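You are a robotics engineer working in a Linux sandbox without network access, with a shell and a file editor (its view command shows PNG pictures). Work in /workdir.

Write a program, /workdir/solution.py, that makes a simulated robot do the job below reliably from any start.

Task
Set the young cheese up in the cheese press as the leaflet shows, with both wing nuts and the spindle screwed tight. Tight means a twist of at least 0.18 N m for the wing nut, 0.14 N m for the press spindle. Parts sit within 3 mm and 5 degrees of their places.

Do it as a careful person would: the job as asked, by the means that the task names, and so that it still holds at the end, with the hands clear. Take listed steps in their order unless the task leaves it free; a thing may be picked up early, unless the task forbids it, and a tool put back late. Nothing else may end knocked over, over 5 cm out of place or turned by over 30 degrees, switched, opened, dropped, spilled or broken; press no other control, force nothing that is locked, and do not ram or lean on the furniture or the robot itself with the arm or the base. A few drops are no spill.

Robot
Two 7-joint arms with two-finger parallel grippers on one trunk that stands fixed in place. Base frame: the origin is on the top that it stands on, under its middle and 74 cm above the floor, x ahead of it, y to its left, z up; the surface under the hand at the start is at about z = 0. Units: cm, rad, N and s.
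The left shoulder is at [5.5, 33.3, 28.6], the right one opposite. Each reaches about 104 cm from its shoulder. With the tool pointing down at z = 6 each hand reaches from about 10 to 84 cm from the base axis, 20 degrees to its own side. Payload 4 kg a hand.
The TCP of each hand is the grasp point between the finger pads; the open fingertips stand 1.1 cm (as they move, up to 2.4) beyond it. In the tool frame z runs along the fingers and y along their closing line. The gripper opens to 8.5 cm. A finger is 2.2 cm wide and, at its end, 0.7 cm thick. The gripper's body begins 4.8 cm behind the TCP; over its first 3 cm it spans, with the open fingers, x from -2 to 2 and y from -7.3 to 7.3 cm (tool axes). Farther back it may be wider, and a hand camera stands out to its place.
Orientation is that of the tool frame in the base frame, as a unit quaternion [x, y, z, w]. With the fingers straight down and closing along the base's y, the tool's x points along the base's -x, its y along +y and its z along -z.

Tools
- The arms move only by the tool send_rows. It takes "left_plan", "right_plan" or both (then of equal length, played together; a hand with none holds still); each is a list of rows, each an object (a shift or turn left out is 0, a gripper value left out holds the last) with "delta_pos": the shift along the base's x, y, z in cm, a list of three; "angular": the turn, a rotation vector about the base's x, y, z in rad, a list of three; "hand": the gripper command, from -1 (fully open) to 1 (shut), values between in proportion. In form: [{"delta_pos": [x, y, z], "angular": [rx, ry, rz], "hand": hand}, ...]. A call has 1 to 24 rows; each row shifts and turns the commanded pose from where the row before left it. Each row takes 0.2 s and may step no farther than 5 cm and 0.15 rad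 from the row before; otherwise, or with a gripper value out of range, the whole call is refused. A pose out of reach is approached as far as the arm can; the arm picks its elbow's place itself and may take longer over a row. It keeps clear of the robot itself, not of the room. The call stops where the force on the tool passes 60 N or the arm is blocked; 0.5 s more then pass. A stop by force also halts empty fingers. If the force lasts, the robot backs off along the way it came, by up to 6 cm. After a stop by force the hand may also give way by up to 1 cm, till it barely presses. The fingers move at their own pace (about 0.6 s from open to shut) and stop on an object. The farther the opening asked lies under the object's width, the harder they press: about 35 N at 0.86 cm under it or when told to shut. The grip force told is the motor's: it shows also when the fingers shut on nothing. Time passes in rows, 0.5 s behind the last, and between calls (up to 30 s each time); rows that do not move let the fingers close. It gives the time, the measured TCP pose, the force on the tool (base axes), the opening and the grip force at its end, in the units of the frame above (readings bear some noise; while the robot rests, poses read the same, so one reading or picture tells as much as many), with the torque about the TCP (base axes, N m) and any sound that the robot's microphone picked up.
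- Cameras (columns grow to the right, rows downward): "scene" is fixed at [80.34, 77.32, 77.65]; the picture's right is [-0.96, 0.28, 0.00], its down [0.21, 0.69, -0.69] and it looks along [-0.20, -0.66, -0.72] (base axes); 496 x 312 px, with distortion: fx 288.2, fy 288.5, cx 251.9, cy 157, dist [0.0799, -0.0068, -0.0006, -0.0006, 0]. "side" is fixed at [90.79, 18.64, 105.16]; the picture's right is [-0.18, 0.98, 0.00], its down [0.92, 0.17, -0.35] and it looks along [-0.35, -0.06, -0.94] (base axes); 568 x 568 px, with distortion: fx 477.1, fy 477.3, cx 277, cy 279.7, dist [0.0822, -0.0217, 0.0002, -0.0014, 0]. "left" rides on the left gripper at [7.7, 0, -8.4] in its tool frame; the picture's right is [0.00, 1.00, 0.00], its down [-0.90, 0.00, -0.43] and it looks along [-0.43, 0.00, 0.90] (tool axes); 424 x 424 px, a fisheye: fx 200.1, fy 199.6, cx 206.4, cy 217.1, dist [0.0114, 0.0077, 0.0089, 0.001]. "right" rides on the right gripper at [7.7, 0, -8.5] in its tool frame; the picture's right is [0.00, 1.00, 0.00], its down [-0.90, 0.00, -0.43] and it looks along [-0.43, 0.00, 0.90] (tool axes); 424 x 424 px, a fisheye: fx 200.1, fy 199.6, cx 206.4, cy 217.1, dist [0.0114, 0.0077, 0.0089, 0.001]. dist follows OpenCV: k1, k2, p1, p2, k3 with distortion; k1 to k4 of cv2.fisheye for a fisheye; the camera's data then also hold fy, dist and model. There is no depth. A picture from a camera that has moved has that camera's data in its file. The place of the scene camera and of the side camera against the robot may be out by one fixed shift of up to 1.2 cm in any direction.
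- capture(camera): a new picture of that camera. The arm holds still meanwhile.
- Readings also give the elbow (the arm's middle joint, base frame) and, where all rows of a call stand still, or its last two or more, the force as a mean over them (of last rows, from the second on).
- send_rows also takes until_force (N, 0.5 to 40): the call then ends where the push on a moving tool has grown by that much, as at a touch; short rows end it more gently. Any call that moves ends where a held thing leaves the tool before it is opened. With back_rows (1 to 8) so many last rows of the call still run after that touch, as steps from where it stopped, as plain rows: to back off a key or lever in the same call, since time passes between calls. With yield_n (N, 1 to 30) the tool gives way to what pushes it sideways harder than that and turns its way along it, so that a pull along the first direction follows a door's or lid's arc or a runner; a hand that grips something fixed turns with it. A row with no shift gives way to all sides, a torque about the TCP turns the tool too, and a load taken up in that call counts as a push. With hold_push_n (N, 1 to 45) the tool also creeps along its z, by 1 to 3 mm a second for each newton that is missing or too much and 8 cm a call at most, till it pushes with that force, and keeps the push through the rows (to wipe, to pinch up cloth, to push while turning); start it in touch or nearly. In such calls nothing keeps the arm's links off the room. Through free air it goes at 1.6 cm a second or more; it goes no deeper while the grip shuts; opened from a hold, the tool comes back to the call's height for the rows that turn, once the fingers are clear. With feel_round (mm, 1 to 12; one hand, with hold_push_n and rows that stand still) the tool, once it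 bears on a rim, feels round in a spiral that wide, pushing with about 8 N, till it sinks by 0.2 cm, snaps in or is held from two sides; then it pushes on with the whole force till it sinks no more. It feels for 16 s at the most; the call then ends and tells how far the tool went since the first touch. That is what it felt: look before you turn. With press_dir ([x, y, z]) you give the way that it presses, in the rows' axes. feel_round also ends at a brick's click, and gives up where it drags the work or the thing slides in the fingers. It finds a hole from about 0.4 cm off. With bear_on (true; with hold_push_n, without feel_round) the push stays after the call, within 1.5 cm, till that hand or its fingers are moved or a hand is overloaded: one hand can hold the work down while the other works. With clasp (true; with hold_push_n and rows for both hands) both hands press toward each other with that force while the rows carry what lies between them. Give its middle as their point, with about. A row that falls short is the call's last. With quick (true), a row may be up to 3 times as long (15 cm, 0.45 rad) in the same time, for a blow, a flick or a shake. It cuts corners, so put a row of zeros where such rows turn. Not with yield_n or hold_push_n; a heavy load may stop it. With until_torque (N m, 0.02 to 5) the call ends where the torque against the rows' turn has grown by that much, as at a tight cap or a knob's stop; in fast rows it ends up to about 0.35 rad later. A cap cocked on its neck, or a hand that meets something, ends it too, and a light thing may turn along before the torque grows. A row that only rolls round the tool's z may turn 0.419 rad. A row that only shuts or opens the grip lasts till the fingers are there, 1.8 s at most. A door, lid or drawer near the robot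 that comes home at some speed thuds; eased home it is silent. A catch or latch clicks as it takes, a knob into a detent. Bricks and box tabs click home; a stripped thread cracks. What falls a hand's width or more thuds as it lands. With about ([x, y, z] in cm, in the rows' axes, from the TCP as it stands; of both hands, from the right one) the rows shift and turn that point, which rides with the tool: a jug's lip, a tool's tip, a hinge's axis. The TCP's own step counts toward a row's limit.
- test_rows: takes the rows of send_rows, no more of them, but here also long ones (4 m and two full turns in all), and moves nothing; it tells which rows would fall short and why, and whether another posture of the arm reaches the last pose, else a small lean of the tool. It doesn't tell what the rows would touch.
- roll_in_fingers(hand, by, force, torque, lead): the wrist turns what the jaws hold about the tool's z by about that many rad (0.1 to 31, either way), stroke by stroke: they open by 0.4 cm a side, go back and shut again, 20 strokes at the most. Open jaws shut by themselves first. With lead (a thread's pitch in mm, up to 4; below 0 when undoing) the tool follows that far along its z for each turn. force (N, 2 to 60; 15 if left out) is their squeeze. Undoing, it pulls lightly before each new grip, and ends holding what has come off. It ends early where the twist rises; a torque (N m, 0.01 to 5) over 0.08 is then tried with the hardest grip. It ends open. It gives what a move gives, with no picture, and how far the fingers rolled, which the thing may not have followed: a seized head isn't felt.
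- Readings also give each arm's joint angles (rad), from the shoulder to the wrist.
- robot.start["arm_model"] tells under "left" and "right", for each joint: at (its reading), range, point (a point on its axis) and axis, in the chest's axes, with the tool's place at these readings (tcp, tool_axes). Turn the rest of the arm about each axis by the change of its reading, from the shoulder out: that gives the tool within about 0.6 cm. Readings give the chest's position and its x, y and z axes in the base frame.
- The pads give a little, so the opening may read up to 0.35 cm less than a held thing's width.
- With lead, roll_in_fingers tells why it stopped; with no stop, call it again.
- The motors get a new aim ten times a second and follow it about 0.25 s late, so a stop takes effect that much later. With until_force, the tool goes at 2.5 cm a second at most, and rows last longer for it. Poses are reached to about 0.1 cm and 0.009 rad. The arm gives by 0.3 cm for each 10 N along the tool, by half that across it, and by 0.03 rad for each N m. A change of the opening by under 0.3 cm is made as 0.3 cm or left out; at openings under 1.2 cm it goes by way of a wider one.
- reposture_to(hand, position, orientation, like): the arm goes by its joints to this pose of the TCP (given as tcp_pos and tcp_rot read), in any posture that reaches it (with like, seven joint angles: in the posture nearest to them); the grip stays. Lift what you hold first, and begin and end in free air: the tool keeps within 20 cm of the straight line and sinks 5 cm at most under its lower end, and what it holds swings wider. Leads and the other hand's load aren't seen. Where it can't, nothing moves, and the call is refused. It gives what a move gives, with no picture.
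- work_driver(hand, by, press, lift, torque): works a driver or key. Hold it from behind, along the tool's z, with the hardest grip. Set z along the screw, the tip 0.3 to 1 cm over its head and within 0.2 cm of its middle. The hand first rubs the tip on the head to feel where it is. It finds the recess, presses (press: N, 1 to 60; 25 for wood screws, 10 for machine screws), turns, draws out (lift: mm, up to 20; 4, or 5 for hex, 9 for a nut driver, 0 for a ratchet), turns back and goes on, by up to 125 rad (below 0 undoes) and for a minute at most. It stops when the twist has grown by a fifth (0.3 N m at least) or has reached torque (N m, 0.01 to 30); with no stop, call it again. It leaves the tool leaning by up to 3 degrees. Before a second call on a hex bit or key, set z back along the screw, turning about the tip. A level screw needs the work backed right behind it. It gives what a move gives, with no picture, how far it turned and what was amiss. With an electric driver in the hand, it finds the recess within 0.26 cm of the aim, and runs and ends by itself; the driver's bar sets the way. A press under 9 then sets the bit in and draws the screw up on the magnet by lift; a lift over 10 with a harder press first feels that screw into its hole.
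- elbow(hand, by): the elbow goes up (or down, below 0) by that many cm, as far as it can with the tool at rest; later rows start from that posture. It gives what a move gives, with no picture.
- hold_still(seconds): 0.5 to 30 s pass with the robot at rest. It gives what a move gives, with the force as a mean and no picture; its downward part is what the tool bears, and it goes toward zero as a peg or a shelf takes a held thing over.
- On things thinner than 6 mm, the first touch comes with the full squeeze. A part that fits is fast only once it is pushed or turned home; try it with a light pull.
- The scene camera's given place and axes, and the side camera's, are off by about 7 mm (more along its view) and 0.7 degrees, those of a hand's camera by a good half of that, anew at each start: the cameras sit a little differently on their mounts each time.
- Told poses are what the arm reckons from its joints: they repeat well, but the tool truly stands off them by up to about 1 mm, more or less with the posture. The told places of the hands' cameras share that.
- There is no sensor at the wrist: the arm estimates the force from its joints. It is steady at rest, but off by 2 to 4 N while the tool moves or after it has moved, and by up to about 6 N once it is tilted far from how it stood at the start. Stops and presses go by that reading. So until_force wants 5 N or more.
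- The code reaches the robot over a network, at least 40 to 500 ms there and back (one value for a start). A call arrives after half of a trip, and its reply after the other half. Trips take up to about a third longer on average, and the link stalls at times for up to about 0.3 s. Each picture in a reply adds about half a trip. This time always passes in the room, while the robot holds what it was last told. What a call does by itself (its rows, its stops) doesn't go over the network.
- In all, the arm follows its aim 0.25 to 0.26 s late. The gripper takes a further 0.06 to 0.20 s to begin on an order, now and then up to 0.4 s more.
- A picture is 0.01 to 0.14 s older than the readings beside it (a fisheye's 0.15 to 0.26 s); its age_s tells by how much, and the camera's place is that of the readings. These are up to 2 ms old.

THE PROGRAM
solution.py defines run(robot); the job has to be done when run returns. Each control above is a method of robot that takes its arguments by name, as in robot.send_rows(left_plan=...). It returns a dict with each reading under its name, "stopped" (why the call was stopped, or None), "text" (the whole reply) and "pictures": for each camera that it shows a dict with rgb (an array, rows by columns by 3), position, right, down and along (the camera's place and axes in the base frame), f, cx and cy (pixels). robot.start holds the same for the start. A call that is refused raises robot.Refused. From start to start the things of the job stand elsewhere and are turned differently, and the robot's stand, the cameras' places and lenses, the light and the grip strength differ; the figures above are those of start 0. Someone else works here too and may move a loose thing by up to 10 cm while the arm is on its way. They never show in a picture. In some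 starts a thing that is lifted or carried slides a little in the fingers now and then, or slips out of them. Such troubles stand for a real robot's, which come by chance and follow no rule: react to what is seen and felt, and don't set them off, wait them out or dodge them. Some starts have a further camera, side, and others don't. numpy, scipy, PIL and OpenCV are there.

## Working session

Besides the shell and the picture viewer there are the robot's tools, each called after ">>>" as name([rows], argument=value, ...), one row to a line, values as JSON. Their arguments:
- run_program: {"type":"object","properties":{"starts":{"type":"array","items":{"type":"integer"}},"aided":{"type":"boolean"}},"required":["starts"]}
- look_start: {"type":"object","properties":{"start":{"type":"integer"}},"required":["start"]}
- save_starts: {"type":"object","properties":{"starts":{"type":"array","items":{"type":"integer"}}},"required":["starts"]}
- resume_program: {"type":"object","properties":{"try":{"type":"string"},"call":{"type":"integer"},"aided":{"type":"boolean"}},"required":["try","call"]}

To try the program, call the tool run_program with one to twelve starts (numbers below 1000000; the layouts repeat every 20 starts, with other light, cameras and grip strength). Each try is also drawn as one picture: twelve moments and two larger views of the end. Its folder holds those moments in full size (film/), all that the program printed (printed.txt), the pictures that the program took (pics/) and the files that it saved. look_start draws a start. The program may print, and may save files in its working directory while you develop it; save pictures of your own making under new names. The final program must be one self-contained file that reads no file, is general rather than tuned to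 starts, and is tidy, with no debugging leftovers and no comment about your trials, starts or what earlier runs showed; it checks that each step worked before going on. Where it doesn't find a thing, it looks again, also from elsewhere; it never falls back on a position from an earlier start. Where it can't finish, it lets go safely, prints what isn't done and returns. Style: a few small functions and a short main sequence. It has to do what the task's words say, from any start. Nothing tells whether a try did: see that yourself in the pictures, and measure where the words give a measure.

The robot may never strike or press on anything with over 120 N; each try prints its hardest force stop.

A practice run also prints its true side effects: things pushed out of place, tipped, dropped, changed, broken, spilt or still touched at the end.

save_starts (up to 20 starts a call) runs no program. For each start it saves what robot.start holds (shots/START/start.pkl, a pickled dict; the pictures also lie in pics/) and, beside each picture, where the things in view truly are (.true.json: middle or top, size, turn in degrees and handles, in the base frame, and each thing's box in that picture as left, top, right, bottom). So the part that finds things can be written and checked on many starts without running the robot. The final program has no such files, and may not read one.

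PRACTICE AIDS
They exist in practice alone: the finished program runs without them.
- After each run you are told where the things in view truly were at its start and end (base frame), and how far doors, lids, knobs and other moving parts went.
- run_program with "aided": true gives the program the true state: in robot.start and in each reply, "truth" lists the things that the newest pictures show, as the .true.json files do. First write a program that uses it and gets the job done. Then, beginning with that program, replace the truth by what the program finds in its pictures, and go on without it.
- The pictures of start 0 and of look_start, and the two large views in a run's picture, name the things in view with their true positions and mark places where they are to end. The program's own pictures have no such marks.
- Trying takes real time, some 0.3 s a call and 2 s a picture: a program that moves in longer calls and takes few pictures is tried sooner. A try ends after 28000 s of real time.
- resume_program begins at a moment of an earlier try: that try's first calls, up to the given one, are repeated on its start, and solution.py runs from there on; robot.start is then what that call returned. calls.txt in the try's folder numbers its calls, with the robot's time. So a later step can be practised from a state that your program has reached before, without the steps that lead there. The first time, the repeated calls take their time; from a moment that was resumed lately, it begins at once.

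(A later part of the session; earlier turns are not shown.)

```bash
cd /workdir && cat src/3_vision.py src/4_hand.py
```

```text
# ---------------------------------------------------------------- vision

class View:
    """A picture from a hand camera, with the (solid, pose) pairs that block parts of it."""

    def __init__(self, hand, picture, blockers=()):
        self.hand, self.blockers, self.rgb = hand, list(blockers), picture['rgb']
        self.told = aimed(picture['position'], np.array(picture['along']), np.array(picture['right']))
        self.focal, self.centre = np.array([picture['f'], picture['fy']]), np.array([picture['cx'], picture['cy']])
        self.lens = [*picture['dist'][::-1], 1]
        self.image = cv2.GaussianBlur(np.log(self.rgb.astype(np.float32) + 60), (0, 0), 0.6)
        gx, gy = (cv2.Scharr(self.image, -1, *order, scale=1 / 32) for order in ((1, 0), (0, 1)))
        squares = ((gx + 1j * gy) ** 2).sum(2)
        self.edges = (squares / (abs(squares) + 0.02 ** 2)).astype(np.complex64)

    @property
    def camera(self):
        return self.told @ self.hand.mount

    def project(self, points):
        p = apply(inv(self.camera), points)
        angle = np.arctan2(norm(p[..., :2], axis=-1), p[..., 2])
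        return unit(p[..., :2]) * (angle * np.polyval(self.lens, angle ** 2))[..., None] * self.focal + self.centre

    def shows(self, points, blockers=()):
        shown = norm((self.project(points) - self.centre) / self.focal, axis=1) < 0.98
        for solid, at in [*self.blockers, *blockers]:
            local = apply(inv(at), np.vstack([points[shown], self.camera[:3, 3]]))
            shown[shown] = ~solid.hides(local[:-1], local[-1])
        return shown

    def outline(self, shape, at, blockers=()):
        """For the visible edge points of a shape: their places, their pixels, the normals of the
        outline in the picture, the pixels gained per cm along each base axis, and their lengths."""
        eye = self.camera[:3, 3]
        i = shape.outline(apply(inv(at), eye))
        i = i[self.shows(apply(at, shape.points[i]), blockers)]
        points = apply(at, shape.points[i])
        across = np.cross(unit(points - eye), shape.tangents[i] @ at[:3, :3].T)
        pixels = self.project(points)
        rate = (self.project(points + 0.01 * unit(across)) - pixels) / 0.01
        gains = unit(across) * norm(rate, axis=1, keepdims=True)
        return points, pixels, unit(rate), gains, shape.lengths[i] * norm(across, axis=1)

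    def seek(self, pixels, normals, reach):
        """How far along each normal the likeliest edge lies, and how clear it is (0 to 1)."""
        steps = np.arange(-2 * reach - 1, 2 * reach + 1.1, 0.5)
        profiles = sample(self.image, pixels[:, None] + steps[:, None] * normals[:, None], cv2.INTER_CUBIC)
        slope = norm(profiles[:, 2:] - profiles[:, :-2], axis=2)
        before, here, after, steps = slope[:, :-2], slope[:, 1:-1], slope[:, 2:], steps[2:-2]
        merit = ((here > before) & (here >= after)) * np.minimum(here, 0.3) * np.exp(-0.5 * (steps / reach) ** 2)
        best = np.arange(len(pixels)), merit.argmax(1)
        a, b, c = before[best], here[best], after[best]
        offsets = steps[best[1]] + np.clip(0.25 * (a - c) / (a - 2 * b + c - 1e-9), -0.5, 0.5)
        return offsets, np.minimum(b / 0.12, 1) * (merit[best] > 0)


def sample(image, pixels, mode=cv2.INTER_LINEAR):
    return cv2.remap(image, pixels.astype(np.float32), None, mode)


def doubled(normals):
    """Directions as complex numbers that agree with View.edges where an edge lies across them."""
    return (normals[:, 0] - 1j * normals[:, 1]) ** 2


def misfits(view, shape, at, reach, axes=np.eye(3), blockers=()):
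    """A row for each visible edge point: the pixels it moves as the shape shifts along and turns about
    the axes, the same as the camera does, how far off the edge in the picture lies, and how clear it is."""
    points, pixels, normals, gains, _ = view.outline(shape, at, blockers)
    if not len(points):
        return np.zeros((1, 14))
    eye, camera = view.camera[:3, 3], view.camera[:3, :3]
    return np.column_stack([gains @ axes, np.cross(points - apply(at, shape.middle), gains) @ axes,
                            -gains @ camera, np.cross(gains, points - eye) @ camera,
                            *view.seek(pixels, normals, reach)])


def best_step(rows, slack, moved, reach):
    """The step that removes the misfits, heedless of outliers, and held back by what slack is left."""
    n, slack = len(slack), np.array(slack) + 1e-6
    rates, offsets, clear, step = rows[:, :n], rows[:, 12], rows[:, 13], np.zeros(n)
    for _ in range(5):
        weighted = rates.T * clear / (1 + (2 * (offsets - rates @ step) / reach) ** 2)
        step = np.linalg.solve(weighted @ rates + np.diag(slack ** -2), weighted @ offsets - moved / slack ** 2)
    return step


def nudged(shape, at, step, axes=np.eye(3)):
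    return pose(axes @ step[:3]) @ turned(at, apply(at, shape.middle), axes @ step[3:6])


def refine(shape, at, views, slack, axes=np.eye(3), blockers=(), reaches=(4, 3, 2, 1.5, 1, 1)):
    """The pose near at that lays the outline on the views' edges; slack tells how far it may
    shift along the axes and turn about them."""
    moved = np.zeros(6)
    for reach in reaches:
        step = best_step(np.vstack([misfits(v, shape, at, reach, axes, blockers) for v in views]), slack, moved, reach)
        at, moved = nudged(shape, at, step, axes), moved + step
    return at


def agreement(shape, at, views, blockers=(), least=0.25):
    """How well the outline agrees with the views' edges (1 at best), and the weight of that evidence.
    It counts against a pose if less than the least share of the outline shows."""
    total, length = 0, 1e-6
    for view in views:
        _, pixels, normals, _, lengths = view.outline(shape, at, blockers)
        columns, rows = pixels.round().astype(int).clip(0, len(view.edges) - 1).T
        total += lengths @ (view.edges[rows, columns] * doubled(normals)).real
        length += max(lengths.sum(), least * shape.lengths[shape.outline(apply(inv(at), view.camera[:3, 3]))].sum())
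    return total / length, total - 0.35 * length


def shift_scorer(view, spot, shifts, cell):
    """A function that scores a shape's outline in the view for each of the shifts from a pose near spot."""
    zoom = min(1, norm(spot - view.camera[:3, 3]) / view.focal[0] / cell)
    jumps = ((view.project(spot + shifts) - view.project(spot)) * zoom).round().astype(int).clip(-40, 40)
    margin = abs(jumps).max()
    small = cv2.resize(view.edges.view(np.float32).reshape(*view.edges.shape, 2), None, None, zoom, zoom, cv2.INTER_AREA)
    small = cv2.GaussianBlur(small, (0, 0), 0.7)
    windows = sliding_window_view(np.pad(small.view(np.complex64)[..., 0], margin), (2 * margin + 1,) * 2)

    def scores(shape, at, blockers):
        _, pixels, normals, _, lengths = view.outline(shape, at, blockers)
        columns, rows = ((pixels + 0.5) * zoom).astype(int).clip(0, len(small) - 1).T
        sums = np.tensordot((lengths * doubled(normals)).astype(np.complex64), windows[rows, columns], 1).real
        return sums[jumps[:, 1] + margin, jumps[:, 0] + margin], lengths.sum()
    return scores


def search(shape, families, views, shifts, cell, slack, axes=np.eye(3), blockers=(), least=0.25):
    """Tries each pose of each family at all shifts, refines the family's best ones, and
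    returns the pose with most evidence and its agreement."""
    spot = apply(families[0][0], shape.middle)
    scorers, found = [shift_scorer(view, spot, shifts, cell) for view in views], []
    for family in families:
        tries = []
        for at in family:
            sums, length = map(sum, zip(*(scores(shape, at, blockers) for scores in scorers)))
            tries.append((sums.max() / np.sqrt(length + 1), pose(shifts[sums.argmax()]) @ at))
        for _, at in sorted(tries, key=lambda t: -t[0])[:2]:
            at = refine(shape, at, views, slack, axes, blockers, (3, 2, 1.5, 1))
            found.append((*agreement(shape, at, views, blockers, least), at))
    fit, _, at = max(found, key=lambda f: f[1])
    return at, fit


def lying_poses(thing, rest, spot, cell):
    """The poses in which a thing may lie on spot in one of its ways, at all headings."""
    lying = pose(spin=np.radians(rest[0]) * X) @ pose(spin=np.radians(rest[1]) * Z)
    period = 2 * np.pi if any(rest) else thing.period
    count = max(1, round(period * thing.shape.radius / cell / 3))
    for yaw in np.arange(count) * period / count:
        at = pose(spin=yaw * Z) @ lying
        lowest = apply(at, thing.shape.corners)[:, 2].min() * any(rest)
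        yield pose(spot - [*apply(at, thing.shape.middle)[:2], lowest]) @ at


def locate(thing, spot, views, blockers=()):
    """The pose of a thing that rests near spot, or up to 2 cm above it, and its agreement."""
    loose, cell = isinstance(thing, Part), max(0.2, thing.shape.radius / 35)
    steps = np.arange(-16, 17) * cell
    shifts = box(steps, steps, np.arange(0, 2.1, 0.4) if loose else [0])
    families = [list(lying_poses(thing, rest, spot, cell)) for rest in thing.rests]
    slack = (1, 1, .5, .2, .2, .2) if loose else (2, 2, 0, 0, 0, .2)
    return search(thing.shape, families, views, shifts, cell, slack, blockers=blockers, least=0.5)


def table_map(view, height, blockers=()):
    """The view's colours (as in Thing.colour) and edge strength on the grid; NaN where it doesn't show."""
    points = GRID + height * Z
    pixels = view.project(points)
    red, green, blue = np.log(sample(view.rgb, pixels) + 10.0).transpose(2, 0, 1)
    values = np.dstack([red - green, green - blue, green, sample(abs(view.edges), pixels)])
    values[~view.shows(points.reshape(-1, 3), blockers).reshape(red.shape)] = np.nan
    return values - [*view.hand.tint, 0]


def table_tint(views):
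    """The table's colour in these views: it is the greenest of the large surfaces."""
    middle = (abs(GRID[..., :2] - [50, 0]) < [18, 55]).all(2)
    colours = np.vstack([table_map(view, 0)[middle, :3] for view in views])
    low, high = np.nanpercentile(colours[:, 0], (15, 35))
    return np.median(colours[(low <= colours[:, 0]) & (colours[:, 0] <= high)], axis=0)


def likeness(maps, colour, spread):
    return mean_seen(np.exp(-0.5 * (((maps[..., :3] - colour) / spread) ** 2).sum(-1)))


def mean_seen(maps):
    return np.nansum(maps, 0) / (np.isfinite(maps).sum(0) + 0.3)


def table_top(maps):
    """The mask of the grid's cells that lie on the table."""
    bare = (gaussian_filter(likeness(maps, 0, (.04, .05, .4)), 4) > 0.35).astype(np.uint8)
    return cv2.fillConvexPoly(bare, cv2.convexHull(cv2.findNonZero(bare)), 1) > 0


def spots(thing, maps, allowed):
    """The places where a patch of the thing's colour stands out, the likeliest first."""
    size = thing.patch / GRID_STEP
    alike, busy = likeness(maps, thing.colour, thing.spread) * allowed, mean_seen(maps[..., 3])
    patches = (gaussian_filter(alike, size) - gaussian_filter(alike, 2.5 * size)) * gaussian_filter(busy, size)
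    peaks = (patches == maximum_filter(patches, round(4 * size))) & allowed
    return GRID[peaks][np.argsort(-patches[peaks])]


GRID_STEP = 0.35
GRID = np.stack(np.meshgrid(np.arange(5, 85, GRID_STEP), np.arange(-70, 70, GRID_STEP), [0]), -1)[:, :, 0]
TABLE = np.zeros(GRID.shape[:2], bool)  # the cells that have been seen to lie on the table


# ---------------------------------------------------------------- the hands

def obstacles(but):
    return np.vstack([GRID[0, 0]] + [apply(thing.at, thing.shape.cloud) for thing in others(but)])


def headroom(start, end, but):
    """The height above which the way from start to end is clear."""
    points, way = obstacles(but), (end - start)[:2]
    offsets = points[:, :2] - start[:2]
    along = np.clip(offsets @ way / (way @ way + 1e-6), 0, 1)
    return points[norm(offsets - along[:, None] * way, axis=1) < 11, 2].max(initial=8.5) + 1.5


def clearance(tool, opening, points):
    """The least gap between the gripper and the points, or the boards, as it comes in to a pose."""
    boxes = gripper_boxes(opening)
    near = apply(inv(tool), points[norm(points - tool[:3, 3], axis=1) < 35])
    local = np.vstack([near + back * Z for back in (0, 4, 8)] + [99 * Z])[:, None]
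    gaps = np.maximum(boxes[:, 0] - local, local - boxes[:, 1]).clip(0)
    return min(norm(gaps, axis=2).min(), min(apply(tool, box(*b.T))[:, 2].min() for b in boxes[4:]) - 1)


class Hand:
    """An arm with its gripper and camera, and the part that it holds."""

    def __init__(self, robot, side):
        self.robot, self.side, self.outward = robot, side, 1 if side == 'left' else -1
        self.mount, self.tint = np.eye(4), np.zeros(3)  # the camera's error of place, and its colour cast
        self.part, self.hold = None, None  # hold is the part's pose in the tool frame
        self.shoulder, self.berth = np.array([6, 33.3 * self.outward, 28.6]), downward([46, 40 * self.outward, 30], 0)
        self.note(robot.start)

    def note(self, reply):
        place, turn, self.width, torque = (reply[f'{self.side}_{key}'] for key in
                                           ('tcp_pos', 'tcp_rot', 'grip_width', 'wrist_torque'))
        self.tool, self.twist = pose(place, Rotation.from_quat(turn).as_rotvec()), torque[2]
        if self.part:
            self.part.at = self.tool @ self.hold

    def send(self, rows, **options):
        """Plays the rows, and tells whether a push or twist that was asked for ended them."""
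        for first in range(0, len(rows), 24):
            reply = self.robot.send_rows(**{self.side + '_plan': rows[first:first + 24]}, **options)
            self.note(reply)
            stopped = reply['stopped']
            if stopped and 'asked' in stopped:
                return True
            if stopped and 'left the tool' in stopped:
                self.part = None
            if stopped:
                raise Setback(stopped)
        return False

    def ahead(self, place):
        """The yaw at which the wrist is in the middle of its range."""
        return heading(place - self.shoulder)

    def split(self, tool):
        """A tool pose as seven numbers: its place, its lean, and its yaw counted from ahead."""
        lean = swing(-Z, tool[:3, 2])
        return np.r_[tool[:3, 3], lean, wrap(heading((pose(spin=-lean) @ tool)[:, 0]) - self.ahead(tool[:3, 3]))]

    def move(self, target, step=4.5, **options):
        """Goes straight to a pose, easing in and out, with rows no longer than step."""
        start = self.split(self.tool)
        way = self.split(target) - start
        count = int(1.5 * max(norm(way[:3]) / step, (norm(way[3:6]) + abs(way[6]) + norm(way[:2]) / 30) / 0.145)) + 1
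        s = np.linspace(0, 1, count + 1)
        poses = [pose(q[:3], q[3:6]) @ downward(0 * Z, q[6] + self.ahead(q[:3]))
                 for q in start + np.outer(s * s * (3 - 2 * s), way)]
        touched = self.send([row(b[:3, 3] - a[:3, 3], spin_of(b @ inv(a))) for a, b in zip(poses, poses[1:])] + [{}], **options)
        if not touched and norm((self.tool - target)[:3, 3]) > 1:
            raise Setback(f'the {self.side} arm fell short of {target[:3, 3].round()}')
        return touched

    def settle(self, target):
        """Comes down to a pose, anew if need be, till it is as true above it as the arm can make it."""
        self.move(target, 1)
        for _ in range(3):
            if norm((self.tool - target)[:2, 3]) > 0.035:
                self.move(pose(0.6 * Z) @ target, 1)
                self.move(target, 1)
        dev('settle', self.tool[:3, 3] - target[:3, 3], spin_of(self.tool @ inv(target)) * 57)  #dev

    def hang(self, tool):
        """How far the gripper or its load reaches below the TCP at this pose."""
        corners = [box(*b.T) for b in gripper_boxes(self.width)]
        load = [apply(self.hold, self.part.shape.corners)] if self.part else []
        return -(np.vstack(corners + load) @ tool[2, :3]).min()

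    def reaches(self, tool):
        return norm(apply(tool, -31 * Z) - self.shoulder) < 71

    def above(self, tool, other=None):
        """The pose, lifted clear of all that stands near it or on the way to the other, and leaned into reach."""
        other = tool if other is None else other
        level = headroom(other[:3, 3], tool[:3, 3], self.part) + max(self.hang(other), self.hang(tool))
        tool = pose(max(level - tool[2, 3], 0) * Z) @ tool
        lean = swing(tool[:3, 2], tool[:3, 3] - self.shoulder)
        leaned = [turned(tool, tool[:3, 3], share * lean) for share in np.arange(0, 0.6, 0.02)]
        return next(filter(self.reaches, leaned), tool)

    def travel(self, target):
        """Goes up, across and down to a pose."""
        for waypoint in self.above(self.tool, target), self.above(target, self.tool), target:
            if not np.allclose(waypoint, self.tool, atol=0.15):
                self.move(waypoint)

    def untwist(self):
        """Goes to its berth with the elbow up and the wrist in the middle of its range."""
        self.send([row((30 - self.tool[2, 3]) / 12 * Z)] * 12)
        for ahead in 0, 6, -4:
            with suppress(self.robot.Refused):
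                return self.note(self.robot.reposture_to(
                    hand=self.side, position=list(self.berth[:3, 3] + ahead * X), orientation=[1, 0, 0, 0],
                    like=[0, .25, 0, 1.6, 0, 1.29, 0]))
        raise Failure(f'the {self.side} arm cannot take its working posture')

    def fingers(self, opening):
        self.send([{'hand': float(np.clip(1 - opening / 4.25, -1, 1))}, {}])

    def close_on(self, part, width):
        asked = max(width - part.squeeze, 0)
        self.fingers(asked)
        dev('closed', part.name, self.width)  #dev
        if not max(asked + 0.08, width - 0.5) < self.width < width + 0.6:
            raise Setback(f'the fingers read {self.width} cm on the {part.name}')
        self.part, self.hold = part, inv(self.tool) @ part.at

    def let_go(self):
        """Opens the fingers a little and draws them back."""
        self.part = None
        self.fingers(self.width + 1)
        self.move(self.tool @ pose(-6 * Z), 1.5)

    def look(self):
        self.note(self.robot.hold_still(seconds=0.5))
        picture = self.robot.capture(camera=self.side)['pictures'][self.side]
        return View(self, picture, [(Solid([box(*b.T) for b in gripper_boxes(self.width)[:-1]]), self.tool)])

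    def look_down(self, place, turn, back=0):
        """A view from above a place, with the camera turned from ahead and the hand drawn back from it."""
        self.travel(self.above(downward(place, self.ahead(place) + turn) @ pose(-back * X)))
        return self.look()


def row(shift=(0, 0, 0), spin=(0, 0, 0)):
    return {'delta_pos': [float(v) for v in shift], 'angular': [float(v) for v in spin]}
```

```bash
cd /workdir && cat src/5_finding.py src/6_handling.py src/7_job.py dev/footer.py
```

```text
# ---------------------------------------------------------------- finding things

def others(but):
    return [thing for thing in THINGS if thing.at is not None and thing is not but]


def blockers(but, place):
    """The things that may hide one that is at this place."""
    return [(t.shape, t.at) for t in others(but) if norm((t.middle - place)[:2]) < t.shape.radius + but.shape.radius + 3]


def table_maps(views, height):
    return np.array([table_map(view, height, [(LEAFLET.shape, LEAFLET.at)] * (LEAFLET.at is not None)) for view in views])


def free_cells(but):
    """The grid's cells on the table where no other thing is known to be."""
    taken = np.zeros(GRID.shape[:2], np.uint8)
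    for thing in others(but):
        if thing is not PRESS:
            cells = (apply(thing.at, thing.shape.corners) - GRID[0, 0])[:, :2] / GRID_STEP
            cv2.fillConvexPoly(taken, cv2.convexHull(cells.astype(np.int32)), 1)
    return TABLE & (maximum_filter(taken, 7) == 0)


def guesses(thing, views, maps):
    """Poses that a thing may have, with their agreement: first near its last place, then where its colour shows."""
    places = list(spots(thing, maps, free_cells(thing))[:7])
    if thing.at is not None:
        places.insert(0, np.r_[thing.middle[:2], max(thing.underside - 0.8, 0)])
    for spot in places:
        showing = [view for view in views if view.shows(spot[None] + 2 * Z)[0]]
        if showing:
            nearest = sorted(showing, key=lambda view: norm(view.camera[:3, 3] - spot))[:4]
            yield locate(thing, spot, nearest, blockers(thing, spot))


def sight(thing, views, maps, ruled_out=()):
    """The first sure guess at a thing's pose, else the best fair one that isn't ruled out, else None."""
    best = None, 0.7 * thing.sure
    for at, fit in guesses(thing, views, maps):
        dev('  guess', thing.name, at[:3, 3], round(tilt(at)), round(fit, 2))  #dev
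        if fit >= thing.sure:
            return at, fit
        if fit > best[1] and all(norm(apply(at, thing.shape.middle) - place) > 3 for place in ruled_out):
            best = at, fit
    return best


def recheck(thing, views, slack):
    """A thing's pose and agreement, supposing that it has hardly moved."""
    hiding = blockers(thing, thing.middle)
    at = refine(thing.shape, thing.at, views, slack, blockers=hiding)
    fit = agreement(thing.shape, at, views, hiding)[0]
    dev('  recheck', thing.name, at[:3, 3] - thing.at[:3, 3], round(tilt(at), 1), round(fit, 2))  #dev
    return at, fit


def follow_press(views):
    """Brings the pose of the press, and of all that is fitted in it, up to date."""
    at, fit = recheck(PRESS, views, (.5, .5, .1, 0, 0, .05))
    if fit < PRESS.sure:
        at, fit = sight(PRESS, views, table_maps(views, 2))
    if fit < PRESS.sure:
        raise Setback('the press is not where it was')
    if at[:3, 0] @ PRESS.at[:3, 0] < 0:
        at = at @ pose(spin=np.pi * Z)
    for part in PARTS:
        if part.fitted:
            part.at = at @ inv(PRESS.at) @ part.at
    PRESS.at = at


def survey(hands, attempt):
    """Views of the whole table, from other places at each attempt."""
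    views = []
    for hand, other in hands, hands[::-1]:
        other.travel(other.berth)
        hand.fingers(8.5)
        x, wide = ((50, 0), (60, 6), (43, -6))[attempt % 3]
        own = [hand.look_down(np.array([x, (y + wide) * hand.outward, 26]), turn)
               for y, turn in ((42, -1), (42, 1), (18, 1), (18, -1))]
        hand.tint = hand.tint + table_tint(own)
        hand.travel(hand.berth)
        views += own
    TABLE[table_top(table_maps(views, 2)) & (GRID[..., 0] > 20)] = True
    return views


def calibrate(hand):
    """Finds how the camera sits on the hand, from views of the press and of the hand's own pads."""
    shots = []
    for turn, height, back in (1.4, 26, 0), (0, 28, 5), (-1.4, 26, 0), (-.7, 19, 2), (.7, 19, 2):
        view = hand.look_down(PRESS.at[:3, 3] + height * Z, turn, back)
        shots.append((view, copy(view), hand.tool))
        shots[-1][1].blockers = []
    hand.travel(hand.berth)
    at, moved, hand.mount = PRESS.at, np.zeros(12), np.eye(4)
    for stage, reach in enumerate((5, 4, 3, 2, 3, 2, 1.5, 1, 1)):
        rows = [misfits(view, PRESS.shape, at, reach) for view, _, _ in shots]
        if stage > 3:
            rows += [misfits(bare, OPEN_PADS, tool, reach) * np.repeat([0, 1], [6, 8]) for _, bare, tool in shots]
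        step = best_step(np.vstack(rows), [1, 1, 0, 0, 0, .1] + [.5] * 3 + [.01] * 3, moved, reach)
        at, moved, hand.mount = nudged(PRESS.shape, at, step), moved + step, hand.mount @ pose(step[6:9], step[9:])
    views = [view for view, _, _ in shots]
    dev('mount', hand.side, hand.mount[:3, 3], spin_of(hand.mount) * 57, at[:3, 3], round(agreement(PRESS.shape, at, views)[0], 2))  #dev
    if agreement(PRESS.shape, at, views)[0] < 0.6:
        raise Setback(f'the views of the {hand.side} camera do not agree on the press')
    PRESS.at = at
    return views[:3]


def find_leaflet(views):
    spot = spots(LEAFLET, table_maps(views, 13), GRID[..., 0] < PRESS.at[0, 3])[0]
    at = locate(LEAFLET, spot, views)[0]
    at = max((at @ pose(y * Y) for y in np.arange(-18, 18, 0.3)), key=lambda at: agreement(LEAFLET.shape, at, views)[1])
    LEAFLET.at = refine(LEAFLET.shape, at, views, (1, 1, 0, 0, 0, .1))
    dev('leaflet', LEAFLET.at[:3, 3], heading(at[:, 0]) * 57, *agreement(LEAFLET.shape, LEAFLET.at, views))  #dev


def take_stock(views, ruled_out=()):
    """Finds the rough poses of all parts that are still loose."""
    loose = [thing for thing in THINGS if isinstance(thing, Part) and not thing.fitted]
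    for part in loose:
        part.at = None
    maps = table_maps(views, 2)
    for part in loose:
        part.at = sight(part, views, maps, ruled_out)[0]


def get_bearings(hands):
    """Finds the press, the cameras' true places, the leaflet and the parts."""
    for attempt in range(4):
        try:
            views = survey(hands, attempt)
            PRESS.at = sight(PRESS, views, table_maps(views, 2))[0]
            if PRESS.at is None:
                raise Setback('the press is not to be seen')
            views += calibrate(hands[0]) + calibrate(hands[1])
        except Setback as setback:
            print('Looking again:', setback)
            continue
        find_leaflet(views)
        return take_stock(views)
    raise Failure('the press was not found')


def hand_for(hands, place):
    """The hand that is to work at a place; the other one makes room."""
    side = place[1] - PRESS.at[1, 3]
    hand, other = sorted(hands, key=lambda h: -h.outward * side if abs(side) > 9 else norm(h.tool[:3, 3] - place))
    other.travel(other.berth)
    return hand


def find(hands, part):
    """Looks at a part from close by till its pose is sure; returns the hand and its views."""
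    ruled_out, surveys = [], 0
    for _ in range(8):
        if part.at is None and surveys == 3:
            break
        if part.at is None:
            surveys += 1
            views = survey(hands, surveys)
            follow_press(views)
            take_stock(views, ruled_out)
            continue
        place = part.middle
        hand = hand_for(hands, place)
        hand.fingers(8.5)
        turns = (-2, 0, 2) if hand.split(hand.tool)[6] < 0 else (2, 0, -2)
        views = [hand.look_down(place + 7 * Z, turn) for turn in turns]
        if norm((place - PRESS.at[:3, 3])[:2]) < 9:
            follow_press(views)
            at, fit = recheck(part, views, (.3, .3, .3, .1, .1, .3))
            if fit > 0.7 * part.sure:
                part.at = at
                return hand, views
        ruled_out.append(place)
        part.at, fit = sight(part, views, table_maps(views, 2), ruled_out)
        if fit >= part.sure and norm((part.middle - place)[:2]) < 3:
            return hand, views
    raise Failure(f'the {part.name} was not found')


# ---------------------------------------------------------------- handling the parts

def axial_grips(part, pitches=(0,)):
    """The tool poses that hold a part along its axis, or pitched off it about the fingers' ends."""
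    tips, width = part.grip
    rolls = np.arange(0, 2 * np.pi - 0.01, part.period or np.pi / 12)
    return [part.at @ downward((tips + 0.6) * Z, roll) @ pose(spin=pitch * Y) @ pose((0.6 - reach_of_tips(width)) * Z)
            for roll in rolls for pitch in pitches]


def side_grips(part):
    """The tool poses that hold a fallen part from above, and leave its top free for the other hand."""
    height, width = part.pinch
    place, axis = apply(part.at, height * Z), part.at[:3, 2]
    if part in NUTS:
        closings = [part.at[:3, 0]]
    elif tilt(part.at) < 160:
        closings = [unit(np.cross(Z, axis))]
    else:
        closings = [part.at[:3, :2] @ [np.cos(a), np.sin(a)] for a in np.arange(0, np.pi, np.pi / 8)]
    grips = []
    for y in closings + [-y for y in closings]:
        z = unit(-Z + y * y[2] + axis * max(axis[2], 0))
        depth = min(1, place[2] - part.underside - 0.15)
        grips.append(aimed(place + z * (depth - reach_of_tips(width)), z, np.cross(y, z)))
    return grips


def roomiest(hand, part, tools, opening, axis, yaw=0):
    """Of these tool poses, one that has room and is in reach; the nearer to the axis and the yaw the better."""
    points, ranked = obstacles(part), []
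    for tool in tools:
        turn = hand.split(tool)[6]
        if abs(turn) < 2.5 and hand.reaches(tool @ pose(-4 * Z)):
            room, askew = clearance(tool, opening, points), norm(swing(-axis, tool[:3, 2]))
            if room > 0.15:
                ranked.append((min(room, 1.5) - 0.15 * abs(turn - yaw) - abs(tool[2, 1]) - 5 * askew, room, tool))
    if not ranked:
        raise Setback(f'there is no room for the gripper at the {part.name}')
    dev('roomiest', part.name, max(ranked, key=lambda r: r[0])[1], hand.split(max(ranked, key=lambda r: r[0])[2]))  #dev
    return max(ranked, key=lambda r: r[0])[2]


def take(hand, part, views, grip, width):
    """Closes in on a part, making sure on the way that it is still there, and grips it."""
    tool_on_part = inv(part.at) @ grip
    hand.fingers(width + 1.4)
    hand.travel(hand.above(grip @ pose(-5 * Z)))
    for back in 5, 0:
        if hand.move(part.at @ tool_on_part @ pose(-back * Z), 1, until_force=9):
            raise Setback(f'the hand met something on its way to the {part.name}')
        views = views + [hand.look()]
        part.at = recheck(part, views, (.2, .2, .2, .05, .05, .05))[0]
        fit = agreement(part.shape, part.at, views[-1:], blockers(part, part.middle))[0]
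        dev('  last view', round(fit, 2))  #dev
        if fit < 0.55 * part.sure:
            raise Setback(f'the {part.name} has moved')
    hand.close_on(part, width)


def check_hold(hand, view):
    """Sees how the part sits in the fingers now."""
    part, axes = hand.part, hand.tool[:3, :3]
    at = refine(part.shape, part.at, [view], (.01, .05, .1, .02, .02, .05), axes)
    fit = agreement(part.shape, at, [view])[0]
    pitches = [nudged(part.shape, part.at, np.r_[0, 0, 0, 0, pitch, 0], axes) for pitch in np.arange(-.6, .61, .1)]
    shifts = box(np.arange(-.8, .81, .1), [0], np.arange(-.8, 2, .1)) @ axes.T
    slid, slid_fit = search(part.shape, [pitches], [view], shifts, 0.1, (.2, .05, .2, .02, .1, .05), axes)
    for name, a, f in ('  held', at, fit), ('  slid', slid, slid_fit):  #dev
        dev(name, (apply(a, part.shape.middle) - part.middle) @ axes, spin_of(a @ inv(part.at)) @ axes * 57, round(f, 2))  #dev
    if slid_fit > fit + 0.12:
        at, fit = slid, slid_fit
    if fit < 0.5 * part.sure:
        raise Setback(f'the {part.name} is not to be seen in the fingers')
    part.at, hand.hold = at, inv(hand.tool) @ at


def hand_over(giver, taker):
    """Passes a part that is held from the side to the other hand, which takes it along its axis."""
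    part, axis = giver.part, giver.hold[:3, 2]
    lean = np.arctan2(abs(axis[0]), -axis[2]) / 2
    z, x = np.array([[0, -np.sin(lean), -np.cos(lean)], [0, -np.cos(lean), np.sin(lean)]]) * [1, giver.outward, 1]
    giver.travel(giver.above(aimed([52, 25 * giver.outward, 17 + 7 * lean], z, np.copysign(1, axis[0]) * x)))
    views = [giver.look()]
    check_hold(giver, views[0])
    grip = max(axial_grips(part), key=lambda tool: tool[0, 0])
    taker.fingers(8.5)
    taker.travel(grip @ pose(-10 * Z))
    holder = (Solid([box(*b.T) for b in gripper_boxes(giver.width)]), giver.tool)
    tool_on_part = inv(part.at) @ grip
    for back in 5, 0:
        if taker.move(part.at @ tool_on_part @ pose(-back * Z), 1, until_force=12):
            raise Setback(f'the hands met at the {part.name}')
        if back:
            taker.fingers(part.grip[1] + 1.4)
        views.append(taker.look())
        views[-1].blockers.append(holder)
        part.at = recheck(part, views, (.3, .3, .3, .1, .1, .1))[0]
        giver.hold = inv(giver.tool) @ part.at
    taker.close_on(part, part.grip[1])
    giver.let_go()
    giver.move(giver.berth)
    part.at = taker.tool @ taker.hold


def fetch(hands, hand, part, views):
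    """Picks a part up; returns the hand that then holds it along its axis."""
    if part in (MOULD, CHEESE, DISC) and tilt(part.at) > 90:
        part.at = turned(part.at, part.middle, np.pi * part.at[:3, 0])
    fallen = tilt(part.at) > 58
    grips, width = (side_grips(part), part.pinch[1]) if fallen else (axial_grips(part, (0, -.17, .17, -.35, .35)), part.grip[1])
    take(hand, part, views, roomiest(hand, part, grips, width + 1.4, part.at[:3, 2]), width)
    hand.move(pose(3 * Z) @ hand.tool, 1)
    if fallen:
        other = hands[hand is hands[0]]
        hand_over(hand, other)
        return other
    return hand


def seat_of(part, height):
    """The pose of a part's place in the press, with its underside at the given height."""
    seat = PRESS.at @ pose([part.seat[0], 0, height])
    if part.guide is not PRESS:
        seat[:2, 3] = part.guide.middle[:2]
    return seat


def take_aim(hand, part):
    """Sees where the press, the guide and the held part are."""
    view = hand.look()
    check_hold(hand, view)
    follow_press([view])
    if part.guide is not PRESS:
        part.guide.at = recheck(part.guide, [view], (.1, .1, 0, 0, 0, .005))[0]


def insert(hand, part):
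    """Sets the held part into its place in the press, or onto its thread, and lets go."""
    tips = inv(hand.hold)[2, 3] - reach_of_tips(hand.width)
    depth = max(part.seat[1] + TURNS * part.lead, part.tips_above - tips)
    yaws = np.arange(0, 2 * np.pi, np.pi if part is CROSSBAR else np.pi / 12)
    tools = [seat_of(part, depth) @ pose(spin=yaw * Z) @ inv(hand.hold) for yaw in yaws]
    tool = roomiest(hand, part, tools, hand.width + 1, Z, 1.5 if part.lead else 0)
    yawed = inv(seat_of(part, depth)) @ tool @ hand.hold

    def goal(height):
        return seat_of(part, height) @ yawed @ inv(hand.hold)

    hand.travel(hand.above(goal(part.entry + 3)))
    for attempt in range(4):
        for height in 2.5, 0.6:
            take_aim(hand, part)
            hand.move(goal(part.entry + height), 2)
        take_aim(hand, part)
        hand.settle(goal(part.entry + 0.25))
        depth = max(part.seat[1] + TURNS * part.lead, part.tips_above - inv(hand.hold)[2, 3] + reach_of_tips(hand.width))
        touched = hand.move(goal(depth - 0.3 * bool(part.lead)), 0.25, until_force=6)
        dev('inserted', part.name, attempt, touched, round(part.at[2, 3] - PRESS.at[2, 3] - depth, 2))  #dev
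        if part.at[2, 3] < PRESS.at[2, 3] + depth + 0.22:
            if part.lead:
                hand.send([row(spin=-np.pi / 16 * Z)] * 16, hold_push_n=4, until_torque=0.4,
                          about=[*(part.at - hand.tool)[:2, 3], 0])
            hand.let_go()
            part.at[2, 3] = PRESS.at[2, 3] + part.seat[1] + TURNS * part.lead
            return
        hand.move(pose((part.entry + 2.5 - part.at[2, 3]) * Z) @ hand.tool, 1)
    raise Setback(f'the {part.name} would not go in')


def wind_on(hand, slack):
    """Turns on in small steps; tells whether the twist grows to well over what counts as tight."""
    for step in range(24):
        hand.send([row(spin=-0.04 * Z)])
        dev('    twist', round(hand.twist - slack, 2), end='')  #dev
        if hand.twist - slack > 0.55:
            return True
        if step > 3 and hand.twist - slack < 0.1:
            break
    return False


def tighten(hand, part, views):
    """Screws a part that is on its thread down, half a turn at a time, till it is tight."""
    part.at = turned(part.at, part.middle, swing(part.at[:3, 2], Z))
    take(hand, part, views, roomiest(hand, part, axial_grips(part), part.grip[1] + 1.4, Z), part.grip[1])
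    place, hand.part = hand.tool[:3, 3].copy(), None
    lowest = place[2] - part.at[2, 3] + PRESS.at[2, 3] + part.seat[1]
    for stroke in range(4 * TURNS):
        slack, turn = hand.twist, hand.split(hand.tool)[6] + np.pi / 2
        count = max(1, round(turn * 16 / np.pi))
        place[2] = max(place[2] - part.lead * turn / (2 * np.pi), lowest)
        stroke_rows = [row((place - hand.tool[:3, 3]) * Z / count, -turn / count * Z)] * count
        stopped = hand.send(stroke_rows, until_torque=0.3)
        dev('  stroke', stroke, hand.tool[:3, 3] - place, round(slack, 2), round(hand.twist, 2), hand.width, stopped)  #dev
        if stopped and wind_on(hand, slack):
            part.tight = True
            break
        if hand.split(hand.tool)[6] < -1:
            hand.send([{'hand': 1 - (2 * part.shape.corners[:, 0].max() + 1.4) / 4.25}, {}] + [row(spin=np.pi / 8 * Z)] * 8
                      + [row(place - hand.tool[:3, 3]), {}, {'hand': 1}, {}])
    part.at = hand.tool @ hand.hold
    hand.let_go()


# ---------------------------------------------------------------- the job

def in_place(part, play):
    """Whether a part is in its place in the press, or no more than play above it."""
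    off = apply(inv(seat_of(part, part.seat[1])), part.middle) - part.shape.middle
    dev('in place?', part.name, off, round(tilt(part.at), 1))  #dev
    return norm(off[:2]) < 0.35 and -0.35 < off[2] < 0.3 + play and tilt(part.at) < 8 + 8 * play


def recover(hand):
    """Sets down what the hand holds, on a free spot of the table, and draws the hand back."""
    with suppress(Setback):
        if hand.part:
            free = GRID[minimum_filter(free_cells(hand.part), 45) & (hand.outward * (GRID[..., 1] - PRESS.at[1, 3]) > 20)]
            spot = free[norm(free - [52, hand.part.middle[1], 0], axis=1).argmin()]
            hand.travel(hand.above(pose((spot - hand.part.middle) * [1, 1, 0]) @ hand.tool))
    with suppress(Setback):
        if hand.part:
            hand.move(pose(-hand.part.underside * Z) @ hand.tool, 0.5, until_force=5)
    with suppress(Setback):
        hand.let_go()


def install(hands, part):
    """Looks at a part and does what it still needs, till it is seen to be in its place."""
    for _ in range(9):
        try:
            hand, views = find(hands, part)
            if in_place(part, 0) and (part.tight or not part.lead):
                part.fitted = True
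                return
            if part.lead and in_place(part, TURNS * part.lead):
                tighten(hand, part, views)
            else:
                insert(fetch(hands, hand, part, views), part)
        except Setback as setback:
            print(f'Trying the {part.name} again: {setback}')
            for hand in hands:
                recover(hand)
    raise Failure(f'the {part.name} could not be fitted')


def run(robot):
    hands = [Hand(robot, 'left'), Hand(robot, 'right')]
    try:
        for hand in hands:
            hand.untwist()
        get_bearings(hands)
        for part in PARTS:
            install(hands, part)
        print('The cheese is set up in the press.')
    except Failure as failure:
        print(f'Gave up: {failure}. Not done:', ', '.join(part.name for part in PARTS if not part.fitted))
    for hand in hands:
        with suppress(Setback):
            hand.travel(hand.berth)


# ================================================================ dev only
import pickle, time
np.set_printoptions(suppress=True, linewidth=170, precision=2)
_rec = {'calls': [], 'shots': 0, 't': 0}
def dev(*a, **k): print(*[round(float(x), 2) if isinstance(x, (float, np.floating)) else x for x in a], **k)
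class _Proxy:
    def __init__(s, robot): s._r = robot; s.Refused = robot.Refused; s.start = robot.start
    def __getattr__(s, name):
        def call(**k):
            try: r = getattr(s._r, name)(**k)
            except s.Refused as e: _rec['calls'].append((name, k, str(e))); print('REFUSED', name, e); raise
            q = dict(r); q['pictures'] = {c: {a: b for a, b in p.items() if a != 'rgb'} for c, p in r.get('pictures', {}).items()}
            _rec['calls'].append((name, k, q))
            if name == 'capture': _rec['shots'] += 1; print('[%d/%d]' % (len(_rec['calls']), _rec['shots']), end='')
            for l in r['text'].split('\n'):
                if 'sound' in l or 'hear' in l or 'felt' in l or 'feel' in l: print('TEXT', l[:200])
            if r.get('stopped') and 'asked' not in r['stopped']: print('STOP', len(_rec['calls']), r['stopped'][:110])
            return r
        return call
_look = Hand.look
_rec['looks'] = []
def _look2(hand):
    v = _look(hand)
    _rec['looks'].append(dict(call=len(_rec['calls']), side=hand.side, mount=hand.mount.copy(), tint=hand.tint.copy(), tool=hand.tool.copy(), width=hand.width,
        hold=hand.hold, part=THINGS.index(hand.part) if hand.part else None, things=[(None if t.at is None else t.at.copy(), getattr(t, 'fitted', False)) for t in THINGS]))
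    return v
Hand.look = _look2
_run = run
def run(robot):
    import sys, io, traceback
    out, log, t0 = sys.stdout, io.StringIO(), time.time()
    sys.stdout = log
    try: _run(_Proxy(robot))
    except Exception: traceback.print_exc(file=log); print('CRASH')
    finally:
        sys.stdout = out
        open('dev.txt', 'w').write(log.getvalue())
        pickle.dump({'start': {k: v for k, v in robot.start.items() if k != 'pictures'}, 'calls': _rec['calls'], 'looks': _rec['looks'], 'table': TABLE}, open('log.pkl', 'wb'))
        for l in log.getvalue().split('\n'):
            l = l.split(']')[-1] if l.startswith('[') and 'Trying' in l else l
            if any(w in l for w in ('Trying', 'Gave up', 'set up', 'CRASH', 'Error', 'Looking')): print(l[:130])
        print('calls', len(_rec['calls']), 'shots', _rec['shots'], 'real %.0f' % (time.time() - t0))
```

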